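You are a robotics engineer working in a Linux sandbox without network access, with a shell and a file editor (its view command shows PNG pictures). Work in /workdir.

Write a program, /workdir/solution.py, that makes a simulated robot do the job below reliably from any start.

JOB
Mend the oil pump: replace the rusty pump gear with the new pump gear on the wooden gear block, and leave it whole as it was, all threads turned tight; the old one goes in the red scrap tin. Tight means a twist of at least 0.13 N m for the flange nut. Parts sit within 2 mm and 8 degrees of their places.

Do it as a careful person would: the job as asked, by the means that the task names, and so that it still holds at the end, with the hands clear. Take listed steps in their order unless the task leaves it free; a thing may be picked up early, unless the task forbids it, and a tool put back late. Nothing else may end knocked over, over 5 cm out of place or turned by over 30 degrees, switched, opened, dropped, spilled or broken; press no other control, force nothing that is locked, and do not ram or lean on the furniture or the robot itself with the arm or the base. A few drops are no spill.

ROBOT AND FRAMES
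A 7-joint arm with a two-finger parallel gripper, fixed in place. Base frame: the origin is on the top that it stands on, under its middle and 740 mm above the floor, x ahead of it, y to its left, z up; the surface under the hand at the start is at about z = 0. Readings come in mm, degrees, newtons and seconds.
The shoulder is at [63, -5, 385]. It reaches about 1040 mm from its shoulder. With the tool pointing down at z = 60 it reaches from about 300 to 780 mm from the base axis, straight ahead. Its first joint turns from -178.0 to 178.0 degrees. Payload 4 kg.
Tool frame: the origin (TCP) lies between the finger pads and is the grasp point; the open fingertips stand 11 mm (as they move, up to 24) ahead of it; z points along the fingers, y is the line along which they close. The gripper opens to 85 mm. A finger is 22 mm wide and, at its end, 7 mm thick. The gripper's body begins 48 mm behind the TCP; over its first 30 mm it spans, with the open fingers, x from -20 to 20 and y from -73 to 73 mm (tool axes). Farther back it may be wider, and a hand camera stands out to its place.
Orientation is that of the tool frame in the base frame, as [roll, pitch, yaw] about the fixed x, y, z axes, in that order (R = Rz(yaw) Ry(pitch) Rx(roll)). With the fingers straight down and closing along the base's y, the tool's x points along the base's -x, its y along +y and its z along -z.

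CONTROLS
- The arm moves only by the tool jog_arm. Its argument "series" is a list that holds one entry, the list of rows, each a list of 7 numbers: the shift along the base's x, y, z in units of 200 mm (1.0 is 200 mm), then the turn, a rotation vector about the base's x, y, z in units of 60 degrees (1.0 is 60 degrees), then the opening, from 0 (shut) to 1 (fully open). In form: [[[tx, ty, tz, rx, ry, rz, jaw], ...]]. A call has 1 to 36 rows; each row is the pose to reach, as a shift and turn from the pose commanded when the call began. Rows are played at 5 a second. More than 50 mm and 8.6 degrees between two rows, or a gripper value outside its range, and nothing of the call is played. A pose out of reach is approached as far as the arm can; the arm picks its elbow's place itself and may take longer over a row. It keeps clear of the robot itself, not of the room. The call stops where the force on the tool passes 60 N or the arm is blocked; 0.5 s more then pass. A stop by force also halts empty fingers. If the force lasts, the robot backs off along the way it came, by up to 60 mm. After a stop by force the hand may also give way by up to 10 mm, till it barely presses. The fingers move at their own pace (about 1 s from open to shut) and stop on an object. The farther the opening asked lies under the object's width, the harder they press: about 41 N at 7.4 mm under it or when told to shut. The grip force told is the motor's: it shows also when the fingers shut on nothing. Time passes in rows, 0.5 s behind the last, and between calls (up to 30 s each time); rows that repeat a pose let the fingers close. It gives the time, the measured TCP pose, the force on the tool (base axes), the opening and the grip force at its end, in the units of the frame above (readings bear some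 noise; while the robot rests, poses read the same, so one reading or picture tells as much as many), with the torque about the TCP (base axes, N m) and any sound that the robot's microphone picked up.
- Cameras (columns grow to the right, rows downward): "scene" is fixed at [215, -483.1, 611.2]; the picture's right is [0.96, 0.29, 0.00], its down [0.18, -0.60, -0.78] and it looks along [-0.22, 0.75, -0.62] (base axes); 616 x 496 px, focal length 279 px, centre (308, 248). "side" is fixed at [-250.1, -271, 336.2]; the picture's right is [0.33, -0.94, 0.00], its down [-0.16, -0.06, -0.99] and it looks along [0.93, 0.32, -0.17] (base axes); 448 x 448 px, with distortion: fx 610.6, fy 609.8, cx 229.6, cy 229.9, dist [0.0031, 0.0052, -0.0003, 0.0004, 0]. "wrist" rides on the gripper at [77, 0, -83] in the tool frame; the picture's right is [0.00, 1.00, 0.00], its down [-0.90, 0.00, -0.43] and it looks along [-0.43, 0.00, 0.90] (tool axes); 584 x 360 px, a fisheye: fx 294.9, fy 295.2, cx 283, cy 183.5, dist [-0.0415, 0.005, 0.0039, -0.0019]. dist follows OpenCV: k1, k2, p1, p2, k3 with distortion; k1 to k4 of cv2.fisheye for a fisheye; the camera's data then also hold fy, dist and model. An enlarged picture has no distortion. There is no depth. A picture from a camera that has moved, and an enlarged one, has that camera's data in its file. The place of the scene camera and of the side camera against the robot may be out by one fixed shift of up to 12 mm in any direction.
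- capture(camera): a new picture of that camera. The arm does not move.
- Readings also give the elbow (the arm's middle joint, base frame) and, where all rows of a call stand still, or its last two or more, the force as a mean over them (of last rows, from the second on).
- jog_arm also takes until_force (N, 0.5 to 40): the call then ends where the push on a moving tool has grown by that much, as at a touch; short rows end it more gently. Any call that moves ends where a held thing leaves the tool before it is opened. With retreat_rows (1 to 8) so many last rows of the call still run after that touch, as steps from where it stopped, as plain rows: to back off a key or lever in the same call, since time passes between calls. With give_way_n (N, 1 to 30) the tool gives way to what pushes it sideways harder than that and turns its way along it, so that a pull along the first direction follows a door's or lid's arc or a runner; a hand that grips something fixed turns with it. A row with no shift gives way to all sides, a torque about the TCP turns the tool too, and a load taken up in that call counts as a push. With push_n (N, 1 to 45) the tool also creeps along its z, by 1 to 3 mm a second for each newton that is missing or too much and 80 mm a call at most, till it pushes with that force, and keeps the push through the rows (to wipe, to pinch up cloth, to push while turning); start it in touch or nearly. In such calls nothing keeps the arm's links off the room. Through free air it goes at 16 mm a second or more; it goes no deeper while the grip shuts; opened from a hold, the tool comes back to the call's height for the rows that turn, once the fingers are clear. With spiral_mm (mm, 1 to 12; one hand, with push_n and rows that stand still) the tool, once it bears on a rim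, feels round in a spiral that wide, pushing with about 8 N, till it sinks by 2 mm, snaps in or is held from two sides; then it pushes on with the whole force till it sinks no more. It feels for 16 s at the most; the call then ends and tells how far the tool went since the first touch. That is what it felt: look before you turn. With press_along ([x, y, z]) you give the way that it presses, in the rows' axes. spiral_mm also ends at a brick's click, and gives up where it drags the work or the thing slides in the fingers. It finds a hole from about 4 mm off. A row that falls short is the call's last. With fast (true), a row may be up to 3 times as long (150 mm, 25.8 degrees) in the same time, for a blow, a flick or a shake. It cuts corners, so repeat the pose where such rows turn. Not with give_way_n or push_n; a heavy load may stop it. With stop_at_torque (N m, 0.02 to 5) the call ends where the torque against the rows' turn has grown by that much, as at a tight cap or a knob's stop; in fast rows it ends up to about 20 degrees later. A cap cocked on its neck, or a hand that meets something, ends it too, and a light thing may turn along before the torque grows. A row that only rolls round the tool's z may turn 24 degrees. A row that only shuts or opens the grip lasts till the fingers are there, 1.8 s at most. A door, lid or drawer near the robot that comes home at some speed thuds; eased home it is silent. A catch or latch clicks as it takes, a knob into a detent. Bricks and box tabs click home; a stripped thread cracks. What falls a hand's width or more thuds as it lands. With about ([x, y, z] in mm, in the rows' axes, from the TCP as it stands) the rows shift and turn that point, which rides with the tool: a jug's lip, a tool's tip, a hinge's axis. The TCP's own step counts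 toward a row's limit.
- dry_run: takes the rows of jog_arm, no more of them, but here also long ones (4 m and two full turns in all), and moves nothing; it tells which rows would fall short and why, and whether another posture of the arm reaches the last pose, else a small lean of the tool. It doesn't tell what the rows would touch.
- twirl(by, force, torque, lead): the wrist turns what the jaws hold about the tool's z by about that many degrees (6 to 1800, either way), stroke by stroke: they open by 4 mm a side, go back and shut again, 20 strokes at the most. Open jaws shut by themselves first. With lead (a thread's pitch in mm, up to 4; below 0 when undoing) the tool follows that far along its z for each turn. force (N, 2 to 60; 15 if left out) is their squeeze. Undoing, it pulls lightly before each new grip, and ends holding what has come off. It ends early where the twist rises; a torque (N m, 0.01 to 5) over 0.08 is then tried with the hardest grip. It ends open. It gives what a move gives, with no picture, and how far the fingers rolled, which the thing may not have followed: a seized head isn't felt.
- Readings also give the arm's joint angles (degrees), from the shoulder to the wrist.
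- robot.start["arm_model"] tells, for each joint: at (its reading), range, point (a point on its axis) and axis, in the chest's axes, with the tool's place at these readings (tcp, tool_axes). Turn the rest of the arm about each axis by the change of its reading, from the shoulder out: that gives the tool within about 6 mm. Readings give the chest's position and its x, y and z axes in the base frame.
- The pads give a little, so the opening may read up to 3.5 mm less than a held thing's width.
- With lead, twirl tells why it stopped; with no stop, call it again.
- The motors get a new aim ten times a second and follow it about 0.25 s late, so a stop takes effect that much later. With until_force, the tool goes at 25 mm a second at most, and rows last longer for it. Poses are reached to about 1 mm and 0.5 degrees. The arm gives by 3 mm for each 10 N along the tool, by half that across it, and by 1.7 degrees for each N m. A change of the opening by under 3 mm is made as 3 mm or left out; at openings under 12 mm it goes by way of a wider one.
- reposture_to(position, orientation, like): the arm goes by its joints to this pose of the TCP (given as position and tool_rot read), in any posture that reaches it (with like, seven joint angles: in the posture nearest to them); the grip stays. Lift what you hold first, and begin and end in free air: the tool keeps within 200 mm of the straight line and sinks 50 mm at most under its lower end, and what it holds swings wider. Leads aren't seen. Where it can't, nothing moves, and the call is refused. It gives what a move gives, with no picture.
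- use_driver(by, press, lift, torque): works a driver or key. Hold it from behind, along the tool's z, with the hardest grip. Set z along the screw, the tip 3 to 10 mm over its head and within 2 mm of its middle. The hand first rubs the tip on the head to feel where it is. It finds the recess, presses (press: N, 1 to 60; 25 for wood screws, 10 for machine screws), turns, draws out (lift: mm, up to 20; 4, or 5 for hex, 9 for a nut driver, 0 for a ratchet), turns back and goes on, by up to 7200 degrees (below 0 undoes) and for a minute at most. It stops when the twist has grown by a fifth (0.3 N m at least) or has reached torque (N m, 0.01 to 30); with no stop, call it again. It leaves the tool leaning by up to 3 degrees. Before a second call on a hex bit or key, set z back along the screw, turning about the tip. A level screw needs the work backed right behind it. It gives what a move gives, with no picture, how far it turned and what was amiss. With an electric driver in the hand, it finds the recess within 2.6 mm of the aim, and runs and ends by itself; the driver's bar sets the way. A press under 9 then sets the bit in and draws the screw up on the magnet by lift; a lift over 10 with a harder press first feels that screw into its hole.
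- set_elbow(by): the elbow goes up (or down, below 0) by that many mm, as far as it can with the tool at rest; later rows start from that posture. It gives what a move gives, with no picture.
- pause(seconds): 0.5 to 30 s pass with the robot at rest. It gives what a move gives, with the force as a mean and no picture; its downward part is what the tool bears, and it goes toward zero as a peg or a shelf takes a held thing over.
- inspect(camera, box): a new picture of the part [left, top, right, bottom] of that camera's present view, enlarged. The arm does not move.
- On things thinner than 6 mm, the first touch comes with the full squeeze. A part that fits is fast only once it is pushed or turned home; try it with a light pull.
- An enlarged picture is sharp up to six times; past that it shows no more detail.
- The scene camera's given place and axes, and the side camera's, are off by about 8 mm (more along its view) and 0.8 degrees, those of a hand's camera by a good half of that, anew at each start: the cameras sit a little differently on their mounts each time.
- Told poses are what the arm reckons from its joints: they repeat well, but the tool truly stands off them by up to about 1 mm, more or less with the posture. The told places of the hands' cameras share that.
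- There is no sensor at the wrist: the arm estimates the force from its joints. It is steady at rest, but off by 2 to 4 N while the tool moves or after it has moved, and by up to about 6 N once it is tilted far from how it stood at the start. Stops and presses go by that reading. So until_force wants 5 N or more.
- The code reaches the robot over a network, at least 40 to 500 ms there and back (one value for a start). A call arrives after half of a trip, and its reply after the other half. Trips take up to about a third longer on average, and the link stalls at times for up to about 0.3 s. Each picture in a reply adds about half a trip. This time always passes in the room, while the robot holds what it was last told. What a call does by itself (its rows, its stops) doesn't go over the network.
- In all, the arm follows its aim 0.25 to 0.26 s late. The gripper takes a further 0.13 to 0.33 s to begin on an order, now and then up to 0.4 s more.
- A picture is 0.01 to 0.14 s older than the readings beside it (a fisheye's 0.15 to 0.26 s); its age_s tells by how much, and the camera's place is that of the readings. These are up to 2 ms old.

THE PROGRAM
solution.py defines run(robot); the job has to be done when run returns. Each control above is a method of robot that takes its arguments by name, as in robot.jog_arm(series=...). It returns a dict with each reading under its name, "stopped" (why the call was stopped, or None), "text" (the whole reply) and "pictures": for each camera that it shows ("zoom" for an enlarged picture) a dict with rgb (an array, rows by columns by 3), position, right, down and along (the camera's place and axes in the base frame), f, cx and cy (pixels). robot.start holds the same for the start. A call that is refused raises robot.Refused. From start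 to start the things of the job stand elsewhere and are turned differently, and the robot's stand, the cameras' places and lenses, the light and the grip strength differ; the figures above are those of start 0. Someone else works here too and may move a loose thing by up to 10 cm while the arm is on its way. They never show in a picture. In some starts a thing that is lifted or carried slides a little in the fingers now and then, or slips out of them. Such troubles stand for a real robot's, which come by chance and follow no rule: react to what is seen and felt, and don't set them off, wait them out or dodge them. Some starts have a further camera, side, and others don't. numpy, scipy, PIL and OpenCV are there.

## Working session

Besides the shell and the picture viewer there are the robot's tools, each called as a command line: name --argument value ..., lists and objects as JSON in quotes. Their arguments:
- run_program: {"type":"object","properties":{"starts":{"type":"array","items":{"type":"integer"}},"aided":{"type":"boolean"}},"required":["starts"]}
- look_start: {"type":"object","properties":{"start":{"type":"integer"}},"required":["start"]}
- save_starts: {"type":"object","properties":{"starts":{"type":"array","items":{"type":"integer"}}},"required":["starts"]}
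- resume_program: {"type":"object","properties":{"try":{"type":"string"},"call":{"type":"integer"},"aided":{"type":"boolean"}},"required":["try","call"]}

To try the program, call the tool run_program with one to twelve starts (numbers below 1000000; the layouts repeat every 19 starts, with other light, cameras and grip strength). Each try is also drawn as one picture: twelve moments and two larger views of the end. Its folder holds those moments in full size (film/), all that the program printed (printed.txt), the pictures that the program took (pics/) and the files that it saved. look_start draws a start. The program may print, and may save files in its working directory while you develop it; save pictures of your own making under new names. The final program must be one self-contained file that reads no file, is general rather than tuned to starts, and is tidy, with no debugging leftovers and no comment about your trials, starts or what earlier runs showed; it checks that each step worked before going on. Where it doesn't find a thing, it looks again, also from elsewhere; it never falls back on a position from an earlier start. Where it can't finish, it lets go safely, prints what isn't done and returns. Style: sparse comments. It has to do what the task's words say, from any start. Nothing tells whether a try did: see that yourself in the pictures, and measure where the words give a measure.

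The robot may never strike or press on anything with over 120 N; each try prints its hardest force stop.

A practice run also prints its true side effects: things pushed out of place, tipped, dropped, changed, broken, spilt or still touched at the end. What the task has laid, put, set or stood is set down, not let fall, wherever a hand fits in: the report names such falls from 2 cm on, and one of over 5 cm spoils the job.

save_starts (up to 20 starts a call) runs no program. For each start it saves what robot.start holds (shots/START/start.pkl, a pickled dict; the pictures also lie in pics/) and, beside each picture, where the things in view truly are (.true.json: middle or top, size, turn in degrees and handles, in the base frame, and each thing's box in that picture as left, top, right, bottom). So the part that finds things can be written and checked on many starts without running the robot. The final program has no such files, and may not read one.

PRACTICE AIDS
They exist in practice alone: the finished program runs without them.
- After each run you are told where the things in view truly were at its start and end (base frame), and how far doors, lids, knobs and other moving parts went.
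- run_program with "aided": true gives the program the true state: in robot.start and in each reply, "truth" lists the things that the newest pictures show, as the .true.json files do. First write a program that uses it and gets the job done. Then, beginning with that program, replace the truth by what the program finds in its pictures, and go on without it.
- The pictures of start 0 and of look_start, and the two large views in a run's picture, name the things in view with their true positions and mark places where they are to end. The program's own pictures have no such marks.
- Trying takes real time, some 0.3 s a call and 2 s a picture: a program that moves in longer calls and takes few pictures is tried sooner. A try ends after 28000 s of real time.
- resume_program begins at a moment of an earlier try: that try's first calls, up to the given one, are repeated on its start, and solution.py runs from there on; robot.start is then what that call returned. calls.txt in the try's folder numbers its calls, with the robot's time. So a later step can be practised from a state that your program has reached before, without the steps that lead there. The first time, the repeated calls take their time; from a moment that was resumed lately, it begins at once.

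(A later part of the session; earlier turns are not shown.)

```bash
cd /workdir && cat p5_table.py p6_bench.py
```

```text
# ---------------------------------------------------------------- the table

class Survey:
    """Maps of the table, a cell a millimetre, from sets of pictures taken at several places."""

    def __init__(self, looks, centre, half):
        self.looks, self.corner = looks, flat(centre) - (half, half, 0)
        self.cells = patch(flat(centre), half, 1)
        textures, tints, seen = map(np.array, zip(*map(self.mosaic, looks)))
        match = np.zeros(self.cells.shape[:2])
        for a, b in itertools.combinations(textures, 2):
            match = np.maximum(match, blurred(a * b, 6) / np.sqrt(blurred(a * a, 6) * blurred(b * b, 6) + 1e-10))
        # Only what lies in the table's plane looks alike from every place.
        tints = tints - np.median(tints[seen & (match > 0.8)], axis=0)
        coloured = norm(tints) > 0.14
        self.seen = seen.sum(0) > 1
        self.bare = (match > 0.65) & self.seen & ~(coloured & seen).any(0)
        specks = ndimage.label(~self.bare)[0]
        self.floor = self.bare | (np.bincount(specks.ravel())[specks] < 900)
        self.coloured = ndimage.binary_opening((coloured | ~seen).all(0) & seen.any(0), iterations=2)
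        self.red = (red(*np.moveaxis(tints, -1, 0)) | ~seen).all(0) & seen.any(0)

    def mosaic(self, views):
        layers, sharpest = np.zeros((*self.cells.shape[:2], 4), np.float32), np.zeros(self.cells.shape[:2])
        for view in views:
            pixels, scale = view.project(self.cells), view.lens["f"] / view.camera.p[2]
            image = np.log(blurred(view.rgb, scale) + 6)
            grey = image.mean(2)
            layer = np.dstack([grey - blurred(grey, 4 * scale), image - grey[..., None]])
            sharpness = ndimage.minimum_filter(view.shows(pixels), 13) * scale
            layers[sharpness > sharpest] = view.sample(layer, pixels)[sharpness > sharpest]
            sharpest = np.maximum(sharpness, sharpest)
        return layers[..., 0], layers[..., 1:], sharpest > 0

    def index(self, points):
        cells = np.clip(np.round(points - self.corner).astype(int), 0, len(self.cells) - 1)
        return cells[..., 0], cells[..., 1]

    def relief(self, *placed):
        """The heights of shapes at their poses."""
        heights = np.zeros(self.cells.shape[:2], np.float32)
        for shape, pose in placed:
            points = pose.at(shape.skin)
            np.maximum.at(heights, self.index(points), points[:, 2] + 0.7)
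        return ndimage.grey_closing(heights, 3)

    def blobs(self, mask, size, count):
        """The middles of the patches of a mask that are most nearly of that size."""
        merit = blurred(mask, 0.5 * size) - blurred(mask, 1.3 * size)
        peaks = (merit == ndimage.maximum_filter(merit, 31)) & (merit > 0.06)
        return self.cells[peaks][np.argsort(-merit[peaks])[:count]]

    def views_of(self, point, size):
        """From each set, the picture that shows most of a ball."""
        ball = point + box_points((-size, -size, 0), (size, size, 0), size / 2)
        shares = [[(view.shows(view.project(ball)).mean(), view) for view in views] for views in self.looks]
        best = [max(share, key=lambda item: item[0]) for share in shares]
        return [view for share, view in best if share > 0.4]


def hand_points(width):
    """Points of the fingers, the gripper's body and the camera (tool frame)."""
    finger = np.vstack([box_points(low, high, 3 if i < 2 else 6) for i, (low, high) in enumerate(finger_boxes(width))])
    return np.vstack([finger, finger * (1, -1, 1), box_points((-22, -73, -78), (22, 73, -48), 8),
                      box_points((-45, -60, -200), (45, 60, -80), 15), box_points((50, -30, -120), (102, 30, -72), 8)])
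# ---------------------------------------------------------------- finding things

HIGH, MIDDLE, LOW = 330.0, 220.0, 130.0
Thing = namedtuple("Thing", "shape pose")


class Bench:
    """What is known of the pump, the parts and the table, and the looks that find it out."""

    def __init__(self, robot):
        self.arm = Arm(robot)
        self.eye = Eye(self.arm)
        self.whole, self.body = whole_pump_shape(), open_pump_shape()
        self.tin = Thing(tin_shape(), None)
        self.parts = []

    def hover(self, point, z, roll=0.0):
        """Bring the open, empty hand over a point, or as near as it reaches."""
        place = self.arm.within_reach(flat(point, z))
        self.arm.travel(Pose(place, down(self.arm.bearing(place) + roll)), z, OPEN)

    def rolls(self, *angles):
        return sorted(angles, reverse=self.arm.roll(self.arm.aim) > 0)

    def tiles(self, point, z):
        looks = []
        for roll in self.rolls(-60, 0, 60):
            self.hover(point, z, roll)
            looks.append(self.eye.tiles())
        return looks

    def pump_guesses(self, view):
        """Where a picture shows something like the pump on its green base, with a rating."""
        cells = patch(10 * UP, 800, 10)
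        cells = cells[view.tinted(cells, green) & (np.abs(self.arm.radius(cells) - 500) < 330)]
        turns = tipped([0], range(0, 180, 6))
        rim = np.c_[circle(1) * (86, 44), np.full(40, 10)]
        found = [search([view], self.whole, turns, patch(flat(centre), 84, 4), most=80)[0]
                 for centre in np.unique(np.round(cells[:, :2] / 120), axis=0) * 120]
        return [(score + 0.5 * view.tinted(pose.at(rim), green).mean(), pose) for score, pose in found]

    def find_pump(self):
        arm = self.arm
        guesses = self.pump_guesses(View(arm.robot.start["pictures"]["scene"])) + self.pump_guesses(self.eye.capture())
        lookouts = [arm.hub + 480 * unit(arm.bearing(arm.pose.p) + swing) for swing in (0, 45, -45, 90, -90)]
        for _ in range(12):
            score, guess = max(guesses, key=lambda item: item[0], default=(0, None))
            if score > 0.45:
                guesses = [item for item in guesses if norm(item[1].p - guess.p) > 60]
                self.hover(guess.p, HIGH)
                view = self.eye.look(guess.p + 40 * UP, 170)
                pose = search([view], self.whole, tipped([0], range(0, 180, 4)), patch(guess.p, 70, 2.5))[0][1]
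                pose = fit([view], self.whole, pose, (10, 10, 10, 1, 1, 5), reach=3)
                if agreement([view], self.whole, pose) > 0.45:
                    return Pose(flat(pose.p), spin(pose.yaw))
            elif lookouts:
                self.hover(lookouts.pop(0), HIGH)
                guesses += self.pump_guesses(self.eye.capture())
        raise Trouble("the pump was not found")

    def take_bearings(self):
        """Measure the pump and the camera's mount, and map the table."""
        pump = self.find_pump()
        looks = self.tiles(pump.p, HIGH)
        views = [self.eye.look(pump.p + 40 * UP, 125)]
        for (x, z), roll in zip(((0, 180), (45, 135), (0, 150), (-45, 135), (0, 180)), self.rolls(-100, -50, 0, 50, 100)):
            self.hover(pump.at((x, 0, 0)), z, roll)
            views.append(self.eye.look(pump.p + 55 * UP, 115))
        self.pump, self.eye.mount = calibrate(views, self.whole, pump, self.eye.mount)
        if agreement(views, self.whole, self.pump) < 0.5:
            raise Trouble("the pump could not be measured")
        for view in itertools.chain(*looks):
            view.camera = view.told @ self.eye.mount
        self.map_table(looks)

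    def map_table(self, looks):
        """Map the table round the pump, and farther along it while there is little room for parts."""
        arm, visited = self.arm, [self.pump.p]
        while True:
            self.table = table = Survey(looks, self.pump.p, 440)
            free = ndimage.distance_transform_edt(table.floor) * (np.abs(arm.radius(table.cells) - 480) < 185)
            if (free > 65).sum() > 30000 or len(visited) > 2 or not (free > 30).any():
                break
            cells = table.cells[free > 30]
            merit = np.minimum(np.min([norm(cells - place) for place in visited], 0), 260) + free[free > 30]
            visited.append(cells[merit.argmax()])
            looks = looks + self.tiles(visited[-1], HIGH)
        self.fixed = table.relief((self.body, self.pump))
        self.find_tin()
        known = ndimage.maximum_filter(ndimage.binary_fill_holes(self.fixed + table.relief(self.tin) > 0), 25)
        self.clutter = ndimage.binary_fill_holes(table.coloured & ~known)

    def surveys(self, near):
        yield Survey(self.tiles(near, MIDDLE), near, 230)
        yield Survey(self.tiles(self.pump.p, HIGH), self.pump.p, 360)
        for side in (1, -1):
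            centre = self.arm.hub + 480 * unit(self.arm.bearing(self.pump.p) + 25 * side)
            yield Survey(self.tiles(centre, HIGH), centre, 320)

    def see_tin(self, guess):
        """Measure the tin near a guess; False if it is not there."""
        view, shape = self.eye.look(guess + 20 * UP, 150), self.tin.shape
        _, pose = search([view], shape, tipped([0], range(0, 180, 4)), patch(guess, 45, 2))[0]
        floor = pose.at(box_points((-50, -40, 10), (50, 40, 10), 10))
        if view.tinted(floor, red).sum() < max(0.7 * view.shows(view.project(floor)).sum(), 20):
            return False
        self.tin = Thing(shape, pose)
        return True

    def find_tin(self):
        for survey in itertools.chain([self.table], self.surveys(self.pump.p)):
            for guess in survey.blobs(survey.red, 60, 2):
                self.hover(guess, MIDDLE)
                if self.see_tin(guess):
                    return
        raise Trouble("the scrap tin was not found")

    def others(self, part):
        return [other for other in self.parts if other is not part and other.pose is not None]

    def heights(self, part, clutter=40):
        """The heights of all that may be in the way of a part."""
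        things = self.table.relief(self.tin, *[(other.shape, other.pose) for other in self.others(part)])
        return np.maximum.reduce([self.fixed, things, np.float32(clutter) * self.clutter])

    def rate(self, part, views, pose):
        taken = any(other.shape is part.shape and norm(other.pose.p - pose.p) < 12 for other in self.others(part))
        return (0.0 if taken else agreement(views, part.shape, pose)), pose

    def matches(self, part, views, places, turns, heights):
        """Poses at which pictures may show a part that rests on what lies at those places, best first."""
        cells, found = np.ravel_multi_index(self.table.index(places), heights.shape), []
        for R in turns:
            probes = part.shape.skin[::len(part.shape.skin) // 300] @ R.T
            under = heights.take(cells[..., None] + probes[:, :2].round().astype(int) @ (len(heights), 1), mode="clip")
            places[..., 2] = (under - np.float32(probes[:, 2])).max(2)
            found += search(views, part.shape, [R], places, most=70)
        return [pose for _, pose in best_of(found)]

    def strange_spots(self, part, survey):
        """Where a survey shows something unknown on the bare table or on the wooden things."""
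        cells = self.table.index(survey.cells)
        known = ndimage.maximum_filter(self.heights(part), 17)[cells] > 0
        on_wood = ndimage.minimum_filter(self.clutter & self.table.coloured, 9)[cells] & ~survey.coloured
        strange = survey.seen & ((~survey.bare & ~known) | on_wood) & (np.abs(self.arm.radius(survey.cells) - 480) < 300)
        spots = survey.blobs(strange, min(part.size, 45), 9)
        busy = blurred(~survey.bare & ~known, 2 * part.size + 15)[survey.index(spots)]
        return [(spot, np.clip(part.size, 22, 36)) for spot in spots[np.argsort(busy > 0.4, kind="stable")[:5]]]

    def nooks(self, part):
        """Where a dropped part would not stand out: on the pump and in the tin."""
        spots = np.vstack([self.pump.at(grid((-70, 0, 70), (-35, 35), [0])), self.tin.pose.at(grid((-28, 28), [0], [0]))])
        return [(spot, 36) for spot in spots if norm(flat(spot - part.pose.p)) < 150]

    def guesses(self, part, survey, spots, turns):
        """The likeliest pose of a part at each spot of a survey, with its score, best first."""
        heights, found = self.heights(part, clutter=20), []
        for centre, half in spots:
            views = survey.views_of(centre, part.size + 15)
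            if views:
                poses = self.matches(part, views, patch(centre, half, part.step), turns, heights)[:3]
                found += best_of([self.rate(part, views, fit(views, part.shape, pose, (4, 4, 4, 6, 6, 6), reach=2.5))
                                  for pose in poses], 1)
        return best_of(found)

    def near_poses(self, part, views, guess):
        """Ever wider sets of poses round a guess."""
        yield [guess]
        heights = self.heights(part, clutter=20)
        poses = self.matches(part, views, patch(guess.p, 20, part.step), part.rests, heights)[:4]
        if norm(flat(guess.p - part.seat.p)) < 40:
            places = stack(patch(part.seat.p, 6, 1.5), np.arange(0, part.size + 10, 3)[:16])
            poses += [pose for _, pose in search(views, part.shape, [R @ part.seat.R for R in part.perches], places)[:4]]
        yield poses
        yield self.matches(part, views, patch(guess.p, 20, part.step), part.odd_rests, heights)[:8]

    def examine(self, part, guess):
        """Look for a part close to a guess, from two sides."""
        views, found = [], []
        for roll in self.rolls(-55, 55):
            self.hover(guess.p, max(LOW, guess.p[2] + 70), roll)
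            views.append(self.eye.look(guess.p, part.size + 28))
        for poses in self.near_poses(part, views, guess):
            poses = [fit(views, part.shape, pose, (5, 5, 5, 8, 8, 8), reach=part.step + 0.5) for pose in poses]
            found += [self.rate(part, views, fit(views, part.shape, pose, (3, 3, 3, 5, 5, 5))) for pose in poses]
            score, pose = best_of(found)[0]
            if score > 1.3 * part.plain:
                break
        if score < part.plain:
            return False
        pose = part.facing_up(pose)
        if isinstance(part, Lid) and abs(wrap(pose.yaw - part.pose.yaw)) > 90:
            pose = Pose(pose.p, pose.R @ spin(180))
        part.pose, part.sure = pose, True
        return True

    def hunt(self, part):
        """Find a part whose place is not sure."""
        if self.examine(part, part.pose):
            return
        if 15 < norm(flat(part.pose.p - part.seat.p)) < 80 and self.examine(part, part.seat.shifted(15 * UP)):
            return
        for survey in self.surveys(part.pose.p):
            spots = self.strange_spots(part, survey), self.nooks(part)
            for turns, some in itertools.product((part.rests, part.odd_rests), spots):
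                for score, guess in self.guesses(part, survey, some, turns)[:2]:
                    if score > 0.72 * part.plain and self.examine(part, guess):
                        return
        raise Trouble(f"the {part.name} was not found")
```

```bash
cd /workdir && cat p7_hand.py p8_job.py
```

```text
# ---------------------------------------------------------------- handling parts

CARRY = STUD_TOP + 8


def alike(a, b):
    return norm(a.p - b.p) < 5 and norm(rotvec(a.R @ b.R.T)) < 12


class Hand:
    """Picks parts up, however they lie, and sets them down."""

    def __init__(self, bench):
        self.bench, self.arm, self.eye = bench, bench.arm, bench.eye
        self.part = self.held = None

    def clash(self, heights, tool, *widths):
        """By how much the hand would dip into things."""
        points = tool.at(np.vstack([hand_points(width) for width in widths]))
        return (heights[self.bench.table.index(points)] - points[:, 2]).max()

    def comfortable(self, tool):
        tilt = lean(-tool.axis)
        outward = tool.R[2, 0] > 0.5 * np.sin(np.radians(tilt)) and abs(self.arm.roll(tool)) < 75
        return abs(self.arm.roll(tool)) < 125 and tilt < (57 if outward else 33)

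    def choose_grip(self, part, failed):
        """The best grip that has room for the hand, with its opening; None if there is none."""
        lowest = part.pose.at(part.shape.hull)[:, 2].min()
        on_wood = lowest > 10 and self.bench.clutter[self.bench.table.index(part.pose.p)]
        heights = np.maximum(self.bench.heights(part, lowest if on_wood else 40), lowest - 4)
        for grips in (part.grips(part.pose), part.makeshift_grips(part.pose)):
            options = []
            for grip in grips:
                tool = part.pose @ grip.tool
                if self.comfortable(tool) and not any(alike(tool, other) for other in failed):
                    awkward = isinstance(part, Lid) and abs(self.arm.roll(part.seat @ grip.tool)) > 120
                    options.append((-grip.cost - 0.1 * abs(self.arm.roll(tool)) - 50 * awkward, grip, tool))
            for margin, spare in ((9, 15), (3, 15), (3, 8)):
                widened = ndimage.maximum_filter(heights, margin)
                for _, grip, tool in best_of(options):
                    if (self.clash(widened, tool, grip.width + spare, grip.width) < 0.5
                            and self.arm.reaches(tool.shifted(-35 * tool.axis), tool)):
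                        return grip, grip.width + spare
        return None

    def confirm(self, part):
        """A last look from close by; False if the part is no longer there."""
        view = self.eye.look(part.pose.p, part.size + 10)
        pose = search([view], part.shape, [part.pose.R], patch(part.pose.p, 3, 0.6))[0][1]
        pose = fit([view], part.shape, pose, (2, 2, 0.2, 0.3, 0.3, 4), reach=1.5)
        if agreement([view], part.shape, pose) < 0.75 * part.plain:
            return False
        part.pose = pose
        return True

    def grasp(self, part, grip, opening):
        """Close the fingers on a part; False if that failed."""
        arm, tool = self.arm, part.pose @ grip.tool
        arm.travel(tool.shifted(-35 * tool.axis), LOW, opening)
        if self.confirm(part):
            tool = part.pose @ grip.tool
            arm.fly(between(arm.aim, tool.shifted(-24 * tool.axis)))
            if arm.feel(tool) or norm(arm.pose.p - tool.p) < 1.5:
                arm.grip(0)
                if abs(arm.width - grip.width - 1) < (4 if grip.true else 6):
                    self.part, self.held, arm.held_width = part, grip.tool.inv, arm.width
                    return True
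            self.let_go(opening)
        part.sure = False
        return False

    def pushes(self, part):
        """Where shut fingers could start a push on a part and by how much to go, each with a merit."""
        table, heights = self.bench.table, self.bench.heights(part)
        widened, free = ndimage.maximum_filter(heights, 5), ndimage.distance_transform_edt(table.floor & (heights == 0))
        points = part.pose.at(part.shape.skin[::5])
        for angle, reach, side in itertools.product(part.pose.yaw + np.arange(0, 360, 15), (75, 45), (0, 0.25, -0.25, 0.5, -0.5)):
            way, across = unit(angle), unit(angle + 90)
            shifts = np.linspace(0, reach * way, 8)
            snags = [(heights[table.index(points + shift)] - points[:, 2]).max() for shift in shifts[:-1]]
            line = part.pose.p + side * part.size * across
            ahead = points[np.abs((points - line) @ across) < 6]
            if len(ahead) and max(snags) < max(snags[0], 0) + 2:
                rear = ahead[ahead @ way < (ahead @ way).min() + 3]
                foot = line + ((rear[0] - line) @ way - 17) * way
                for z, yaw in itertools.product(np.arange(1.5, rear[:, 2].max() - 1.5, 3), angle + np.arange(0, 360, 45)):
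                    start = Pose(flat(foot, z + finger_tip(0)), down(yaw))
                    if self.comfortable(start) and all(self.clash(widened, start.shifted(s), 0) < 0 for s in shifts):
                        yield free[table.index(points + shifts[-1])].mean() - 20 * abs(side), start, shifts[-1]
                        break

    def shove(self, part):
        """Push a part that the fingers cannot get round towards open table."""
        arm, pushes = self.arm, best_of(self.pushes(part))
        if not pushes:
            raise Trouble(f"the fingers cannot get at the {part.name}")
        _, start, shift = pushes[0]
        arm.travel(Pose(flat(start.p, LOW), start.R), LOW, 0)
        if arm.feel(start):
            arm.feel(start.shifted(shift), 14)
            arm.fly([arm.aim.shifted(-0.05 * shift)])
        part.pose, part.sure = part.pose.shifted(0.8 * flat(arm.aim.p - start.p)), False
        arm.fly(between(arm.aim, Pose(flat(arm.aim.p, LOW), start.R)))

    def take(self, part, done):
        """End with a part held true, unless it is where it belongs; one that lies badly is first laid better."""
        failed = []
        for _ in range(12):
            if not part.sure:
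                self.bench.hunt(part)
            if done(part):
                return False
            choice = self.choose_grip(part, failed)
            if choice is None:
                self.shove(part)
            elif not self.grasp(part, *choice):
                failed.append(part.pose @ choice[0].tool)
            elif choice[0].true:
                return True
            else:
                self.right(part)
        raise Trouble(f"the {part.name} could not be picked up")

    def let_go(self, opening=None):
        arm = self.arm
        self.part = None
        arm.grip(opening or min(arm.width + 14, OPEN))
        arm.fly(between(arm.aim, arm.aim.shifted(-35 * arm.aim.axis), 18))

    def carry(self, pose):
        """Bring the held part to a pose, over the studs."""
        arm, goal = self.arm, pose @ self.held.inv
        hang = max(-(self.held.at(self.part.shape.hull) @ tool.R[2]).min() for tool in (arm.aim, goal))
        arm.travel(goal, CARRY + hang, rise=14)

    def check_hold(self):
        """Measure how the part sits in the fingers."""
        arm, shape = self.arm, self.part.shape
        pose = arm.pose @ self.held
        view = self.eye.look(pose.p, self.part.size + 8)
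        slack = (3, 1, 0.7, 0.3, 1.5, 2)
        best = fit([view], shape, pose, slack, arm.pose.R)
        turns = [turn(a * arm.pose.R[:, 1]) @ pose.R for a in (0, -4, 4, -8, 8, -13, 13)]
        slid = search([view], shape, turns, patch(pose.p, 8, 0.8, arm.pose.R.T[::2]), most=80)[0][1]
        slid = fit([view], shape, slid, (3, 1, 3, 1, 4, 4), arm.pose.R)
        if agreement([view], shape, slid) > agreement([view], shape, best) + 0.06:
            best = slid
        if agreement([view], shape, best) > 0.85 * self.part.plain:
            self.held = arm.pose.inv @ best

    def gap(self, pose):
        return (self.arm.pose @ self.held).p[2] - pose.p[2]

    def set_down(self, pose):
        """Lower the held part till it stands, and let go; False if it did not meet its ground there."""
        arm, part = self.arm, self.part
        self.carry(pose.shifted(14 * UP))
        touched = not arm.feel(pose.shifted(-6 * UP) @ self.held.inv, 6)
        if not touched or self.gap(pose) > 9:
            return False
        part.pose = pose
        self.let_go()
        return True

    def places(self, part, turns, near):
        """Poses on bare table where a held part and the hand have room, and little lies on the way; best first."""
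        bench, table, arm = self.bench, self.bench.table, self.arm
        heights = bench.heights(part)
        free = ndimage.distance_transform_edt(table.floor & (heights == 0))
        open_way = ndimage.distance_transform_edt(heights == bench.fixed)
        heights = ndimage.maximum_filter(heights, 15)
        points = table.cells[::10, ::10].reshape(-1, 3)
        points = points[np.abs(arm.radius(points) - 480) < 185]
        ways = np.linspace(points, flat(part.seat.p), 8)
        crossings = np.maximum(part.size - open_way[table.index(ways)], 0).mean(0)
        options = []
        for cost, R in turns:
            spare = np.min([free[table.index(points + x * flat(R[:, 0]))] - radius for x, radius in part.room], 0)
            merits = 3 * np.minimum(spare, 22) - cost - norm(points - flat(near)) - 3 * crossings
            rest = grounded(part.shape, R)
            sink = -(rest @ self.held.inv).at(hand_points(arm.width + 14))[:, 2].min()
            if sink < 6:
                rest = rest.shifted(max(sink, 0) * UP)
                options += [(merit, rest.shifted(p)) for merit, p in zip(merits[spare > 0], points[spare > 0])]
        for _, pose in best_of(options):
            tool = pose @ self.held.inv
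            if self.comfortable(tool) and self.clash(heights, tool, arm.width + 14) < 0.5 and arm.reaches(tool):
                yield pose

    def lay(self, part, choices):
        """Set the held part down at the first good place that the choices give."""
        for _ in range(3):
            pose = next(choices(), None)
            if pose is None:
                break
            if self.set_down(pose):
                return
            self.bench.table.floor &= norm(self.bench.table.cells - flat(pose.p)) > 40
        raise Trouble(f"there is no room to put the {part.name} down")

    def park(self, part):
        if isinstance(part, Lid):
            yaw, near = part.seat.yaw, part.seat.p
        else:
            yaw, near = (self.arm.aim @ self.held).yaw, 2.2 * part.seat.p - 1.2 * self.bench.pump.p
        turns = [(abs(a) / 2, spin(yaw + a)) for a in (0, 30, -30, 60, -60, 90, -90)]
        self.lay(part, lambda: self.places(part, turns, near))

    def right(self, part):
        """Lay a part that is held askew down nearer to upright, its upper end towards the arm."""
        arm, pose = self.arm, part.pose
        facing = spin(-heading(pose.axis - 0.2 * (lean(pose.axis) > 150) * arm.aim.axis)) @ pose.R
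        near = arm.hub + np.clip(arm.radius(pose.p), 480, 600) * unit(arm.bearing(pose.p))

        def choices():
            for tilt in (*part.stages, lean(pose.axis)):
                R = turn((0, tilt - lean(pose.axis), 0)) @ facing
                aimed = tilt > 30 and not isinstance(part, Lid)
                swings = (0, 35, -35, 65, -65) if aimed else range(-180, 180, 30)
                turns = [(abs(a) * aimed, spin(arm.bearing(near) + 180 + a) @ R) for a in swings]
                yield from (place for place in self.places(part, turns, near) if not aimed or arm.radius(place.p) > 420)
            yield from self.places(part, [(0, spin(a) @ pose.R) for a in range(0, 360, 45)], near)

        self.lay(part, choices)
        part.sure = False

    def insert(self, seat, entry, slack):
        """Lower the held part from entry above its seat till it is within slack of it."""
        arm = self.arm
        self.carry(seat.shifted(entry * UP))
        for attempt in range(5):
            self.check_hold()
            arm.fly(between(arm.aim, seat.shifted(entry * UP) @ self.held.inv))
            for _ in range(3):
                arm.feel(seat.shifted(-3.5 * UP) @ self.held.inv, 8)
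                stuck = self.gap(seat)
                if stuck < slack:
                    return
                if attempt > 0:
                    arm.spiral()
                if self.gap(seat) > stuck - 1.5:
                    break
                seat = Pose(flat((arm.pose @ self.held).p, seat.p[2]), seat.R)
            arm.fly(between(arm.aim, arm.aim.shifted((entry - self.gap(seat)) * UP), 12))
        raise Trouble(f"the {self.part.name} would not go into its place")

    def transfer(self, part, put, done=lambda part: False):
        """Take a part and put it, starting again wherever it slips from the fingers."""
        for _ in range(6):
            try:
                if self.part is part or self.take(part, done):
                    put(part)
                return
            except Slipped:
                self.lose(part)
        raise Trouble(f"the {part.name} keeps slipping from the fingers")

    def lose(self, part):
        pose = self.arm.pose @ self.held
        ground = self.bench.heights(part)[self.bench.table.index(pose.p)]
        part.pose, part.sure = grounded(part.shape, pose.R).shifted(flat(pose.p, min(ground, 45))), False
        self.let_go(OPEN)
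# ---------------------------------------------------------------- the job

THREAD = 9.0
TWIST = 0.25
NUT_OPENING = 30.0


class Job:
    def __init__(self, robot):
        self.bench = Bench(robot)
        self.hand = Hand(self.bench)
        self.arm, self.eye = self.bench.arm, self.bench.eye

    def seat(self, x, z):
        return self.bench.pump @ Pose(np.array([x, 0, z]), EYE)

    def look_round(self):
        self.bench.take_bearings()
        shape = nut_shape()
        self.nuts = [Nut("flange nut", shape, self.seat(x, NUT_Z), self.seat(x, NUT_Z)) for x in (STUD_X, -STUD_X)]
        self.cover = Lid("pump cover", cover_shape(), self.seat(0, COVER_Z), 4, ends_alike=False)
        self.plate = Lid("wear plate", plate_shape(), self.seat(0, PLATE_Z), -1.5, ends_alike=True)
        self.new = Gear("new gear", gear_shape(), None, self.seat(0, GEAR_Z))
        self.bench.parts += [*self.nuts, self.cover, self.plate, self.new]
        spots = self.bench.strange_spots(self.new, self.bench.table)
        guesses = self.bench.guesses(self.new, self.bench.table, spots, self.new.rests)
        self.new.pose = guesses[0][1] if guesses else self.seat(0, GEAR_Z)

    def read_nut(self, nut):
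        """See how high a nut sits on its stud and how it is turned; False if it is not there."""
        self.bench.hover(nut.seat.p, LOW + 5, np.clip(self.arm.roll(self.arm.aim), -100, 100))
        view = self.eye.look(nut.seat.p + 10 * UP, 24)
        pose = search([view], nut.shape, tipped([0], range(0, 60, 10)), stack(patch(nut.seat.p, 0.6, 0.6), range(0, 18)))[0][1]
        pose = fit([view], nut.shape, Pose(flat(nut.seat.p, pose.p[2]), pose.R), (0.3, 0.3, 3, 0.1, 0.1, 10), reach=1.5)
        nut.pose, nut.sure = Pose(flat(nut.seat.p, pose.p[2]), spin(pose.yaw)), agreement([view], nut.shape, pose) > 0.3
        return nut.sure

    def spin_nut(self, nut, sense, strokes):
        """Half turns that follow the thread (sense 1 undoes); they end early at a twist, and with the jaws shut."""
        arm = self.arm
        grip = min(nut.grips(nut.pose), key=lambda grip: abs(arm.roll(nut.pose @ grip.tool) + 90 * sense))
        start = nut.pose @ grip.tool
        if norm(arm.aim.p - start.p) > 5:
            arm.travel(start.shifted(22 * UP), LOW, NUT_OPENING)
            if not arm.feel(start):
                raise Trouble("the fingers did not get round the nut")
        for stroke in range(strokes):
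            sweep = [Pose(start.p, spin(sense * angle) @ start.R) for angle in np.linspace(0, 180, 9)]
            if stroke or norm(rotvec(arm.aim.R @ start.R.T)) > 20:
                arm.play([arm.aim] + [Pose(arm.aim.p, pose.R) for pose in sweep[-2::-1]] + [start], NUT_OPENING)
            arm.grip(0)
            if abs(arm.width - nut.width) > 5:
                raise Trouble("the fingers did not close on the nut")
            if not arm.play(sweep[1:], **({"stop_at_torque": TWIST} if sense < 0 else {})):
                break
            start = start.shifted(sense * PITCH / 2 * UP)
            nut.pose = nut.pose.shifted(sense * PITCH / 2 * UP)
        return (Pose(np.zeros(3), spin(180)) @ grip.tool).inv

    def undo_nut(self, nut):
        arm, hand = self.arm, self.hand
        if not self.read_nut(nut):
            raise Trouble("a nut was not seen on its stud")
        nut.pose = Pose(nut.seat.p, nut.pose.R)
        for strokes in (13, 2, 2, 3):
            hand.held = self.spin_nut(nut, 1, strokes)
            hand.part, arm.held_width, top = nut, arm.width, arm.aim
            try:
                if arm.feel(top.shifted(7 * UP), 8):
                    break
                arm.fly([top])
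            except Slipped:
                hand.lose(nut)
                break
            hand.part = arm.held_width = None
        else:
            raise Trouble("a nut would not come off")
        hand.transfer(nut, hand.park)

    def start_nut(self, nut):
        hand = self.hand
        yaw = (self.arm.aim @ hand.held).yaw + self.arm.bearing(nut.seat.p) - self.arm.bearing(self.arm.aim.p)
        hand.insert(Pose(nut.seat.p + THREAD * UP, spin(yaw)), 12, 3)
        hand.let_go(NUT_OPENING)

    def do_up_nut(self, nut):
        arm = self.arm
        self.hand.transfer(nut, self.start_nut)
        tight = False
        for _ in range(5):
            if not self.read_nut(nut) or nut.pose.p[2] > NUT_Z + THREAD + 3:
                nut.sure = False
                self.hand.transfer(nut, self.start_nut)
                continue
            height = nut.pose.p[2] - NUT_Z
            if tight and height < 1.5:
                nut.pose = Pose(nut.seat.p, nut.pose.R)
                return
            self.spin_nut(nut, -1, max(0, round(2 * min(height, THREAD) / PITCH) - 2))
            reply = arm.read(arm.robot.twirl(by=720, lead=PITCH, torque=TWIST, force=20), reset=True)
            arm.jaw, tight = arm.width, "rose to the torque" in reply["text"]
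            self.hand.let_go(NUT_OPENING)
        raise Trouble("a nut would not tighten")

    def read_gears(self):
        """The poses of the gears in the open pump, each with how well it is seen and how brown it is."""
        bench = self.bench
        bench.hover(bench.pump.p, LOW + 5, wrap(bench.pump.yaw - self.arm.bearing(bench.pump.p), 180))
        view = self.eye.look(bench.pump.p + 55 * UP, 55)
        found = []
        for x in (GEAR_X, -GEAR_X):
            seat = self.seat(x, GEAR_Z)
            pose = search([view], gear_face_shape(), tipped([0], range(0, 36, 3)), patch(seat.p, 1.5, 0.5))[0][1]
            pose = fit([view], gear_face_shape(), pose, (1, 1, 0.2, 0.2, 0.2, 5), reach=1)
            face = pose.at(np.vstack([np.c_[circle(r), np.full(40, z)] for r, z in ((9.5, 10), (3, 28))]))
            r, _, b = np.median(view.sample(view.colours(), view.project(face)), axis=0)
            found.append((Pose(seat.p, spin(pose.yaw)), agreement([view], gear_face_shape(), pose), r - b))
        return found

    def lift_out_rusty_gear(self):
        (good, _, grey), (rusty, _, brown) = sorted(self.read_gears(), key=lambda item: item[2])
        if brown - grey < 0.25:
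            raise Trouble("neither gear looks rusty")
        self.good = Gear("sound gear", self.new.shape, good, good)
        self.rusty = Gear("rusty gear", self.new.shape, rusty, rusty)
        self.new.seat = rusty
        self.bench.parts += [self.good, self.rusty]
        for _ in range(3):
            self.hand.transfer(self.rusty, self.scrap, self.in_tin)
            if self.in_tin(self.rusty):
                return
            self.bench.find_tin()
        raise Trouble("the rusty gear could not be set into the tin")

    def in_tin(self, gear):
        return (np.abs(self.bench.tin.pose.inv.at(gear.pose.p)) < (50, 40, 35)).all()

    def scrap(self, gear):
        bench, hand = self.bench, self.hand
        yaw = (self.arm.aim @ hand.held).yaw + self.arm.bearing(bench.tin.pose.p) - self.arm.bearing(self.arm.aim.p)
        hand.carry(Pose(bench.tin.pose.p + (CARRY + 28) * UP, spin(yaw)))
        if not (bench.see_tin(bench.tin.pose.p) and hand.set_down(Pose(bench.tin.pose.p + 32 * UP, spin(yaw)))):
            hand.park(gear)

    def mesh(self, gear):
        hand, pump = self.hand, self.bench.pump
        along = self.arm.bearing(gear.seat.p) + wrap(pump.yaw - self.arm.bearing(gear.seat.p), 180)
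        offset = (Pose(np.zeros(3), down(along)) @ hand.held).yaw
        yaw = offset + wrap(2 * pump.yaw + 18 - self.good.pose.yaw - offset, 36)
        hand.insert(Pose(gear.seat.p, spin(yaw)), 44, 2)
        gear.pose = Pose(gear.seat.p, spin(yaw))
        hand.let_go()

    def fit_new_gear(self):
        for _ in range(3):
            self.hand.transfer(self.new, self.mesh)
            if all(score > 0.3 for _, score, _ in self.read_gears()):
                return
            self.new.sure = False
        raise Trouble("the new gear does not sit in the pump")

    def lay_on(self, lid):
        hand, seat = self.hand, lid.seat
        if abs(self.arm.roll(seat @ hand.held.inv)) > 120:
            seat = Pose(seat.p, seat.R @ spin(180))
        hand.insert(seat, CARRY - 2 - seat.at(lid.shape.hull)[:, 2].min(), 1.5)
        lid.pose = seat
        hand.let_go()

    def fit_lid(self, lid):
        for _ in range(3):
            self.hand.transfer(lid, self.lay_on)
            lid.sure = False
            if self.bench.examine(lid, lid.pose) and norm(lid.pose.p - lid.seat.p) < 2.2 and lean(lid.pose.axis) < 2:
                return
        raise Trouble(f"the {lid.name} does not sit on the pump")

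    def steps(self):
        return [("finding the pump", self.look_round),
                ("taking off the first nut", lambda: self.undo_nut(self.nuts[0])),
                ("taking off the second nut", lambda: self.undo_nut(self.nuts[1])),
                ("taking off the cover", lambda: self.hand.transfer(self.cover, self.hand.park)),
                ("taking off the wear plate", lambda: self.hand.transfer(self.plate, self.hand.park)),
                ("scrapping the rusty gear", self.lift_out_rusty_gear),
                ("fitting the new gear", self.fit_new_gear),
                ("fitting the wear plate", lambda: self.fit_lid(self.plate)),
                ("fitting the cover", lambda: self.fit_lid(self.cover)),
                ("tightening the first nut", lambda: self.do_up_nut(self.nuts[0])),
                ("tightening the second nut", lambda: self.do_up_nut(self.nuts[1]))]

    def withdraw(self):
        """Put down what the hand holds and lift it clear."""
        arm, hand = self.arm, self.hand
        try:
            if hand.part is not None:
                hand.park(hand.part)
        except Slipped:
            pass
        if arm.jaw == 0:
            arm.grip(min(arm.width + 12, OPEN))
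        arm.fly(between(arm.aim, Pose(flat(arm.aim.p, max(arm.aim.p[2], MIDDLE)), arm.aim.R), 25))


def run(robot):
    job = Job(robot)
    steps = job.steps()
    try:
        while steps:
            steps[0][1]()
            steps.pop(0)
        print("The pump is mended.")
    except (Trouble, robot.Refused) as trouble:
        print(f"Stopped: {trouble}. Not done: {', '.join(name for name, _ in steps)}.")
    try:
        job.withdraw()
    except (Trouble, robot.Refused) as trouble:
        print(f"The hand is not clear: {trouble}.")
```

```bash
cd /workdir && cat build.py shim.py traced.py rp.py gv.py t18.py tt.sh moved.py pic.py; ls runs | tail -5
```

```text
import glob,sys
src='\n\n\n'.join(open(f).read().strip('\n') for f in sorted(glob.glob('/workdir/p[0-9]_*.py')))+'\n'
o=dict(FAULT='{}',MOST='5',SEED='0',EXTRA=''); o.update(a.split('=',1) for a in sys.argv[1:] if '=' in a)
if 'final' not in sys.argv:
    src+='FAULT=%(FAULT)s; MOST=%(MOST)s; SEED=%(SEED)s\n'%o+open('/workdir/shim.py').read().replace('exec(TRACED)',open('/workdir/traced.py').read()+(open(o['EXTRA']).read() if o['EXTRA'] else ''))
compile(src,'solution.py','exec'); open('/workdir/solution.py','w').write(src); print(len(src.splitlines()),'lines')


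# ======== development shim
import pickle as _pk, sys as _sys, time as _time, traceback as _tb
def _fmt(x):
    if isinstance(x,Pose):
        if x.R[2,2]<-0.3 and abs(x.p[2])<1000 and not getattr(x,'part',0): t,y=tilt_and_yaw(x.R); return 'T(%.1f %.1f %.1f y%.0f l%.0f)'%(*x.p,y,norm(t))
        return 'P(%.1f %.1f %.1f y%.1f l%.0f)'%(*x.p,x.yaw,lean(x.axis))
    if isinstance(x,(float,np.floating)): return '%.2f'%x
    if isinstance(x,np.ndarray): return str(x.round(1).tolist()) if x.size<5 else 'arr'
    if isinstance(x,(list,tuple)): return '['+' '.join(map(_fmt,x))+']' if len(x)<5 else 'list%d'%len(x)
    if hasattr(x,'name'): return x.name
    return str(x) if isinstance(x,(int,str,bool,np.bool_,np.integer,type(None))) else type(x).__name__
class _Log:
    def __init__(s,robot): s.r=robot; s.start=robot.start; s.Refused=robot.Refused; s.L=[s.pack('start',{},robot.start)]; s.t=0; s.truth=robot.start.get('truth')
    def pack(s,name,kw,r):
        r=dict(r)
        if r.get('pictures'): r['pictures']={k:dict(v,rgb=cv2.imencode('.png',v['rgb'])[1]) for k,v in r['pictures'].items()}
        return (name,kw,r,[f.name for f in _tb.extract_stack()[:-2] if f.name[0] not in '_<'][-6:])
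    def __getattr__(s,name):
        def _f(**kw):
            r=getattr(s.r,name)(**kw); s.L.append(s.pack(name,kw,r)); s.t=r.get('time',s.t)
            if r.get('stopped') or r.get('heard') or name=='twirl' or 'spiral_mm' in kw:
                _say('  !',name,str(r.get('stopped')).split(';')[0].split(': ',1)[-1].replace('the force on the tool changed by as much as was asked','touch')[:70].replace('touch for','touch'),r.get('heard') or '',r.get('position'),'w',r.get('width'),'F',r.get('wrist_force'),[(k,v) for k,v in r.items() if k not in _STD and not k.startswith(('joints allow','stopped in'))] or '')
            return r
        return _f
_STD=('stopped','text','time','position','tool_rot','wrist_force','mean force','torque','width','grasp_force','joint angles','elbow','chest position','chest axes','truth','pictures','heard')
_depth=[0]; _out=[None]; _robot=[None]
def _say(*a): print('%d %.0f'%(len(_robot[0].L)-1,_robot[0].t),' '*_depth[0]+' '.join(x if isinstance(x,str) else _fmt(x) if not isinstance(x,list) else str(x) for x in a),file=_out[0],flush=True)
def _wrap(owner,name,enter):
    f=owner[name] if isinstance(owner,dict) else getattr(owner,name); k=0 if isinstance(owner,dict) else 1
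    def _g(*a,**kw):
        args=' '.join(_fmt(x) for x in a[k:]) if k else ''
        if enter: _say(name,args)
        _depth[0]+=1; t=_time.process_time()
        try: r=f(*a,**kw)
        except Exception as e: _depth[0]-=1; _say(name,'raised',repr(e)); raise
        _depth[0]-=1; t=_time.process_time()-t
        if not enter or r is not None: _say(name,'' if enter else args,'->',_fmt(r),'cpu%.0f'%t if t>3 else '')
        return r
    if isinstance(owner,dict): owner[name]=_g
    else: setattr(owner,name,_g)
exec(TRACED)
_run=run
def run(robot,out='trace.txt'):
    _out[0]=open(out,'w') if out else _sys.stdout; log=_robot[0]=_Log(robot)
    try: _run(log)
    except Exception: _tb.print_exc(file=_out[0]); print('EXCEPTION')
    finally:
        if out: _pk.dump(log.L,open('log.pkl','wb')); _out[0].flush()
for n in ('calibrate',): _wrap(globals(),n,False)
_agree=agreement
def agreement(v,s,p):
    r=_agree(v,s,p)
    if _sys._getframe(1).f_code.co_name in('confirm','check_hold','read_nut','read_gears','find_pump','take_bearings'): _notes.append('%.2f'%r)
    return r
_notes=[]
_rate=Bench.rate
def _r2(s,*a):
    r=_rate(s,*a); _notes[:]=['%.2f'%max([r[0]]+[float(x) for x in _notes])]; return r
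Bench.rate=_r2
def _tr(part):
    L=_robot[0].L; key={'flange nut':'flange nut','pump cover':'pump cover','wear plate':'wear plate'}.get(part.name,'rusty' if 'rusty' in part.name else 'pump gear')
    for e in L[::-1]:
        if e[2].get('pictures'):
            c=[t for t in e[2].get('truth') or [] if key in t['name'] and (key!='pump gear' or 'rusty' not in t['name'])]
            if part.pose is not None: c.sort(key=lambda t:norm(np.array(t['centre'])-part.pose.p))
            return ' '.join('true(%d %d %d y%d l%d)'%(*t['centre'],t['yaw'],t['tilt']) for t in c[:1 if part.sure else 2])
def _after(owner,name,what):
    f=getattr(owner,name)
    def _h(s,*a,**k):
        _notes.clear(); r=f(s,*a,**k); _say(name,*what(s,r,*a),*_notes); return r
    setattr(owner,name,_h)
_after(Bench,'examine',lambda s,r,p,g:(g,r,p.pose,_tr(p)))
_after(Bench,'guesses',lambda s,r,p,sv,sp,t:(len(sp),len(t),*sum([[a,b] for a,b in r[:3]],[])))
_after(Hand,'confirm',lambda s,r,p:(r,p.pose,_tr(p)))
_after(Hand,'check_hold',lambda s,r:(s.held.p,'lean',lean(-s.held.axis),'yaw',s.held.yaw))
_after(Hand,'choose_grip',lambda s,r,p,f:(p.pose@r[0].tool,r[0].true,'w%.0f'%r[0].width,'o%.0f'%r[1]) if r else (r,))
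_after(Job,'read_nut',lambda s,r,p:(r,p.pose,_tr(p)))
_after(Job,'read_gears',lambda s,r:sum([list(x) for x in r],[]))
for n in ('find_pump','hunt'): _wrap(Bench,n,n=='hunt')
_after(Bench,'tiles',lambda s,r,p,z:(p,z))
_after(Bench,'map_table',lambda s,r,l:(len(s.table.looks),int((ndimage.distance_transform_edt(s.table.floor)*(np.abs(s.arm.radius(s.table.cells)-480)<185)>65).sum())))
for n in ('transfer','right','insert','lose','shove'): _wrap(Hand,n,True)
_wrap(Hand,'set_down',False)
for n in ('undo_nut','do_up_nut'): _wrap(Job,n,True)


_play=Arm.play; _rng=[None,0]
def _faulty(s,poses,jaw=None,**g):
    if _rng[0] is None: _rng[0]=np.random.default_rng(int(abs(s.robot.start['pictures']['scene']['rgb'].astype(int).sum()))+SEED)
    names=[f.name for f in _tb.extract_stack()]
    if FAULT and s.held_width and 'carry' in names and len(poses)>3 and _rng[1]<MOST:
        job=[f for f in _frames() if isinstance(f,Hand)][0]
        if _rng[0].random()<FAULT.get(type(job.part).__name__,0):
            k=int(_rng[0].integers(1,min(len(poses),33))); w=s.held_width; s.held_width=None; _rng[1]+=1
            P=(poses+poses[-1:]*3)[:k+2]; _play(s,P,[0]*(k-1)+[min(w+16,85)]*3); _say('  FAULT row',k,'of',len(poses),P[k]); raise Slipped
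    return _play(s,poses,jaw,**g)
def _frames():
    f=_sys._getframe()
    while f: yield f.f_locals.get('self'); f=f.f_back
Arm.play=_faulty
"""replay a logged run up to a call with the current pieces; returns the job"""
from replay import *
import replay as _r
class Loose(Replay):
    def __getattr__(s,name):
        def f(**kw):
            if name=='dry_run' and (s.i+1>=len(s.L) or s.L[s.i+1][0]!='dry_run'): return {}
            s.i+=1
            while s.i<len(s.L) and name!='dry_run' and s.L[s.i][0]=='dry_run': s.i+=1
            if s.i>=s.stop or s.L[s.i][0]!=name: raise End(s.i,name)
            return unpack(s.L[s.i][2])
        return f
def upto(d,stop=None):
    job=Job(Loose('runs/'+d,stop))
    try:
        for _,step in job.steps(): step()
    except (End,Trouble) as e: print('ended',repr(e),job.arm.robot.i)
    return job
def tablemap(b,part=None):
    t=b.table; h=b.heights(part)
    im=np.dstack([t.bare*200,np.clip(h*3,0,255),(np.abs(b.arm.radius(t.cells)-480)<185)*90+t.seen*60]).astype(np.uint8)
    return im
from rp import *
import re
def mount_of(d):
    import os
    f='v/mount_%s.pkl'%d
    if not os.path.exists(f):
        b=Bench(Loose('runs/'+d))
        b.map_table=lambda looks:None
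        b.take_bearings(); pickle.dump((tuple(b.eye.mount),tuple(b.pump)),open(f,'wb'))
    return [Pose(*x) for x in pickle.load(open(f,'rb'))]
_L={}
def log(d):
    if d not in _L: _L[d]=pickle.load(open('runs/%s/log.pkl'%d,'rb'))
    return _L[d]
def views(d,*ii): return [logview(log(d),i,mount_of(d)[0]) for i in ii]
def dirs(step,most):
    return [turn(t*unit(a)) for t in np.arange(0,most+1,step) for a in np.linspace(0,360,max(1,round(360*np.sin(np.radians(t))/step)),endpoint=False)]
def bench_of(d):
    """a job whose bench is mapped from a logged run (tin from truth)"""
    job=Job(Loose('runs/'+d)); b=job.bench; L=b.arm.robot.L
    t=[x for e in L[:40] for x in e[2].get('truth') or [] if x['name']=='scrap'][0]
    if not TIN_LOGGED(d): b.find_tin=lambda: setattr(b,'tin',Thing(b.tin.shape,Pose(flat(t['top']),spin(t['yaw']))))
    job.look_round(); b.arm.reaches=lambda *p:True
    return job
def TIN_LOGGED(d): return int(d[:3])>16
def P_(x,y,z,yaw=0,tilt=0,way=0): return Pose(np.array([x,y,z],float),turn(tilt*unit(way))@spin(yaw))
def fmt(p): return '(%.1f %.1f %.1f y%.0f l%.0f)'%(*p.p,p.yaw,lean(p.axis) if p.axis[2]>-.3 else lean(-p.axis))
from gv import *
import time
N=nut_shape(); G=gear_shape()
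def centred(views,shape,pose):
    tot=cnt=want=0
    for view in views:
        _,px,nm=view.outline(shape,pose); seen=view.shows(px)
        if seen.sum()>3:
            d=doubled(nm[seen]); w=d-d.mean(0)*0.9
            tot+=(view.sample(view.field(max(1,.2*view.scale(pose.p))),px[seen])*w).sum()/(d*w).sum()*seen.sum()
        cnt+=seen.sum(); want+=len(seen)
    return tot/max(cnt,.4*want,1)
def tint(views,shape,pose):
    return [round(float(np.percentile(norm((lambda c:c-c.mean(-1,keepdims=True))(v.sample(v.colours(),v.project(pose.at(shape.skin[::10]))))),70)),2) for v in views]
C=[('017_start5',101,(556,177.5,78.8),0),('017_start5',131,(633.6,-7.3,5.2),0),('017_start5',138,(628.8,2.7,5.4),0),('017_start5',215,(659,-21.3,6.9),0),('017_start0',130,(494.9,284.9,10.9),1),('017_start0',145,(463.6,314.2,8.4),1),('017_start0',178,(375.3,347,9),1),('017_start0',193,(385.6,353.3,0),1),('017_start0',97,(481.5,307.4,0),1)]
ims=[];out=[]
for d,i,p,ok in C:
    V=views(d,i-2,i); c=[fit(V,N,q,(3,3,3,8,8,8)) for _,q in search(V,N,Nut.rests+Nut.odd_rests,stack(patch(np.array(p,float),4,1.3),(-2,0,2)))[:10]]
    a=max(c,key=lambda q:agreement(V,N,q)); b=max(c,key=lambda q:centred(V,N,q)); out.append((d,i,tuple(b),ok))
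    print(ok,fmt(a),round(lean(a.axis)),'%.2f %.2f'%(agreement(V,N,a),centred(V,N,b)),round(lean(b.axis)),tint(V,N,b))
    if ok and len(ims)<8:
      for v in V:
        im=v.rgb.copy(); _,px,nm=v.outline(N,b); s=(v.sample(v.field(max(1,.2*v.scale(b.p))),px)*doubled(nm)).sum(1)
        for u,k in zip(px,s): cv2.circle(im,tuple((u*16).astype(int).tolist()),14,(0,255,0) if k>0.45 else (255,255,0) if k>0.15 else (255,0,0),-1,shift=4)
        c=v.project(b.at((0,0,6))).astype(int); h=int(16*v.scale(b.p)); ims.append(im[max(c[1]-h,0):c[1]+h,max(c[0]-h,0):c[0]+h])
pickle.dump(out,open('v/nuts.pkl','wb'))
for d,ii,p in pickle.load(open('v/gears.pkl','rb')): V=views(d,*ii); p=Pose(*p); print('gear %.2f %.2f'%(agreement(V,G,p),centred(V,G,p)),tint(V,G,p))
V=views('016_start2',226,228); S=plate_shape(); p=max([fit(V,S,P_(526.6,379,8.1,38.7,14,w),(3,3,3,8,8,8)) for w in(38,218)],key=lambda p:agreement(V,S,p)); print('plate %.2f %.2f'%(agreement(V,S,p),centred(V,S,p)),tint(V,S,p))
V=views('016_start0',215,217); S=cover_shape()
for p in (P_(474.6,134.6,57,44.5),P_(499.5,159.6,57,45)): p=fit(V,S,p,(3,3,3,3,3,3)); print('cover %.2f %.2f'%(agreement(V,S,p),centred(V,S,p)),tint(V,S,p))
sheet(ims,'v/a.png',4,330)
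#!/bin/bash
# tt.sh run first_call [last_call]
awk -v a=${2:-0} -v b=${3:-99999} '($1+0>=a && $1+0<=b) || $1 !~ /^[0-9]+$/' runs/$1/trace.txt | grep -v -E "${X:-^$}" | sed -E -e 's/^([0-9]+) [0-9]+ /\1 /' -e 's/\.0\b//g' -e 's/ method//' -e 's/, / /g' -e 's/ +$//' -e 's/ jog_arm//' -e 's/  +/  /g' -e 's/ F \[[^]]*\]//' -e 's/ w ([0-9]+\.[0-9])0/ w\1/' -e "s/\[\('the tool went since the first touch'/went/" | cut -c1-${W:-200}
"""things that moved although not handled"""
import pickle,sys,glob,numpy as np
for d in sorted(glob.glob('runs/'+sys.argv[1]+'*')):
    L=pickle.load(open(d+'/log.pkl','rb')); last={}; out=[]; pos=None
    for i,e in enumerate(L):
        pos=e[2].get('position',pos)
        for t in e[2].get('truth') or []:
            n=t['name']
            if any(k in n for k in('pump gear','flange nut','pump cover','wear plate')) or 'centre' not in t: continue
            c=np.array(t['centre'])
            if n in last and 2<np.linalg.norm(c-last[n][1])<150: out.append('%s %d->%d by %.0f %s %s'%(n,last[n][0],i,np.linalg.norm(c-last[n][1]),e[3][-4:-1],pos))
            last[n]=(i,c)
    if out: print(d,*out[:4],sep='\n  ')
"""pic.py run:call ... -> v/a.png"""
import sys,pickle,cv2
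from logs import sheet
ims=[];C={}
for a in sys.argv[1:]:
    d,i=a.split(':'); L=C.setdefault(d,None) or pickle.load(open('runs/%s/log.pkl'%d,'rb')); C[d]=L
    i=int(i)
    while not L[i][2].get('pictures'): i-=1
    ims.append(cv2.imdecode(list(L[i][2]['pictures'].values())[0]['rgb'],1))
n=min(len(ims),4); sheet(ims,'v/a.png',n,400 if n>2 else 520)
016_start2
016_start3
016_start4
017_start0
017_start5
```

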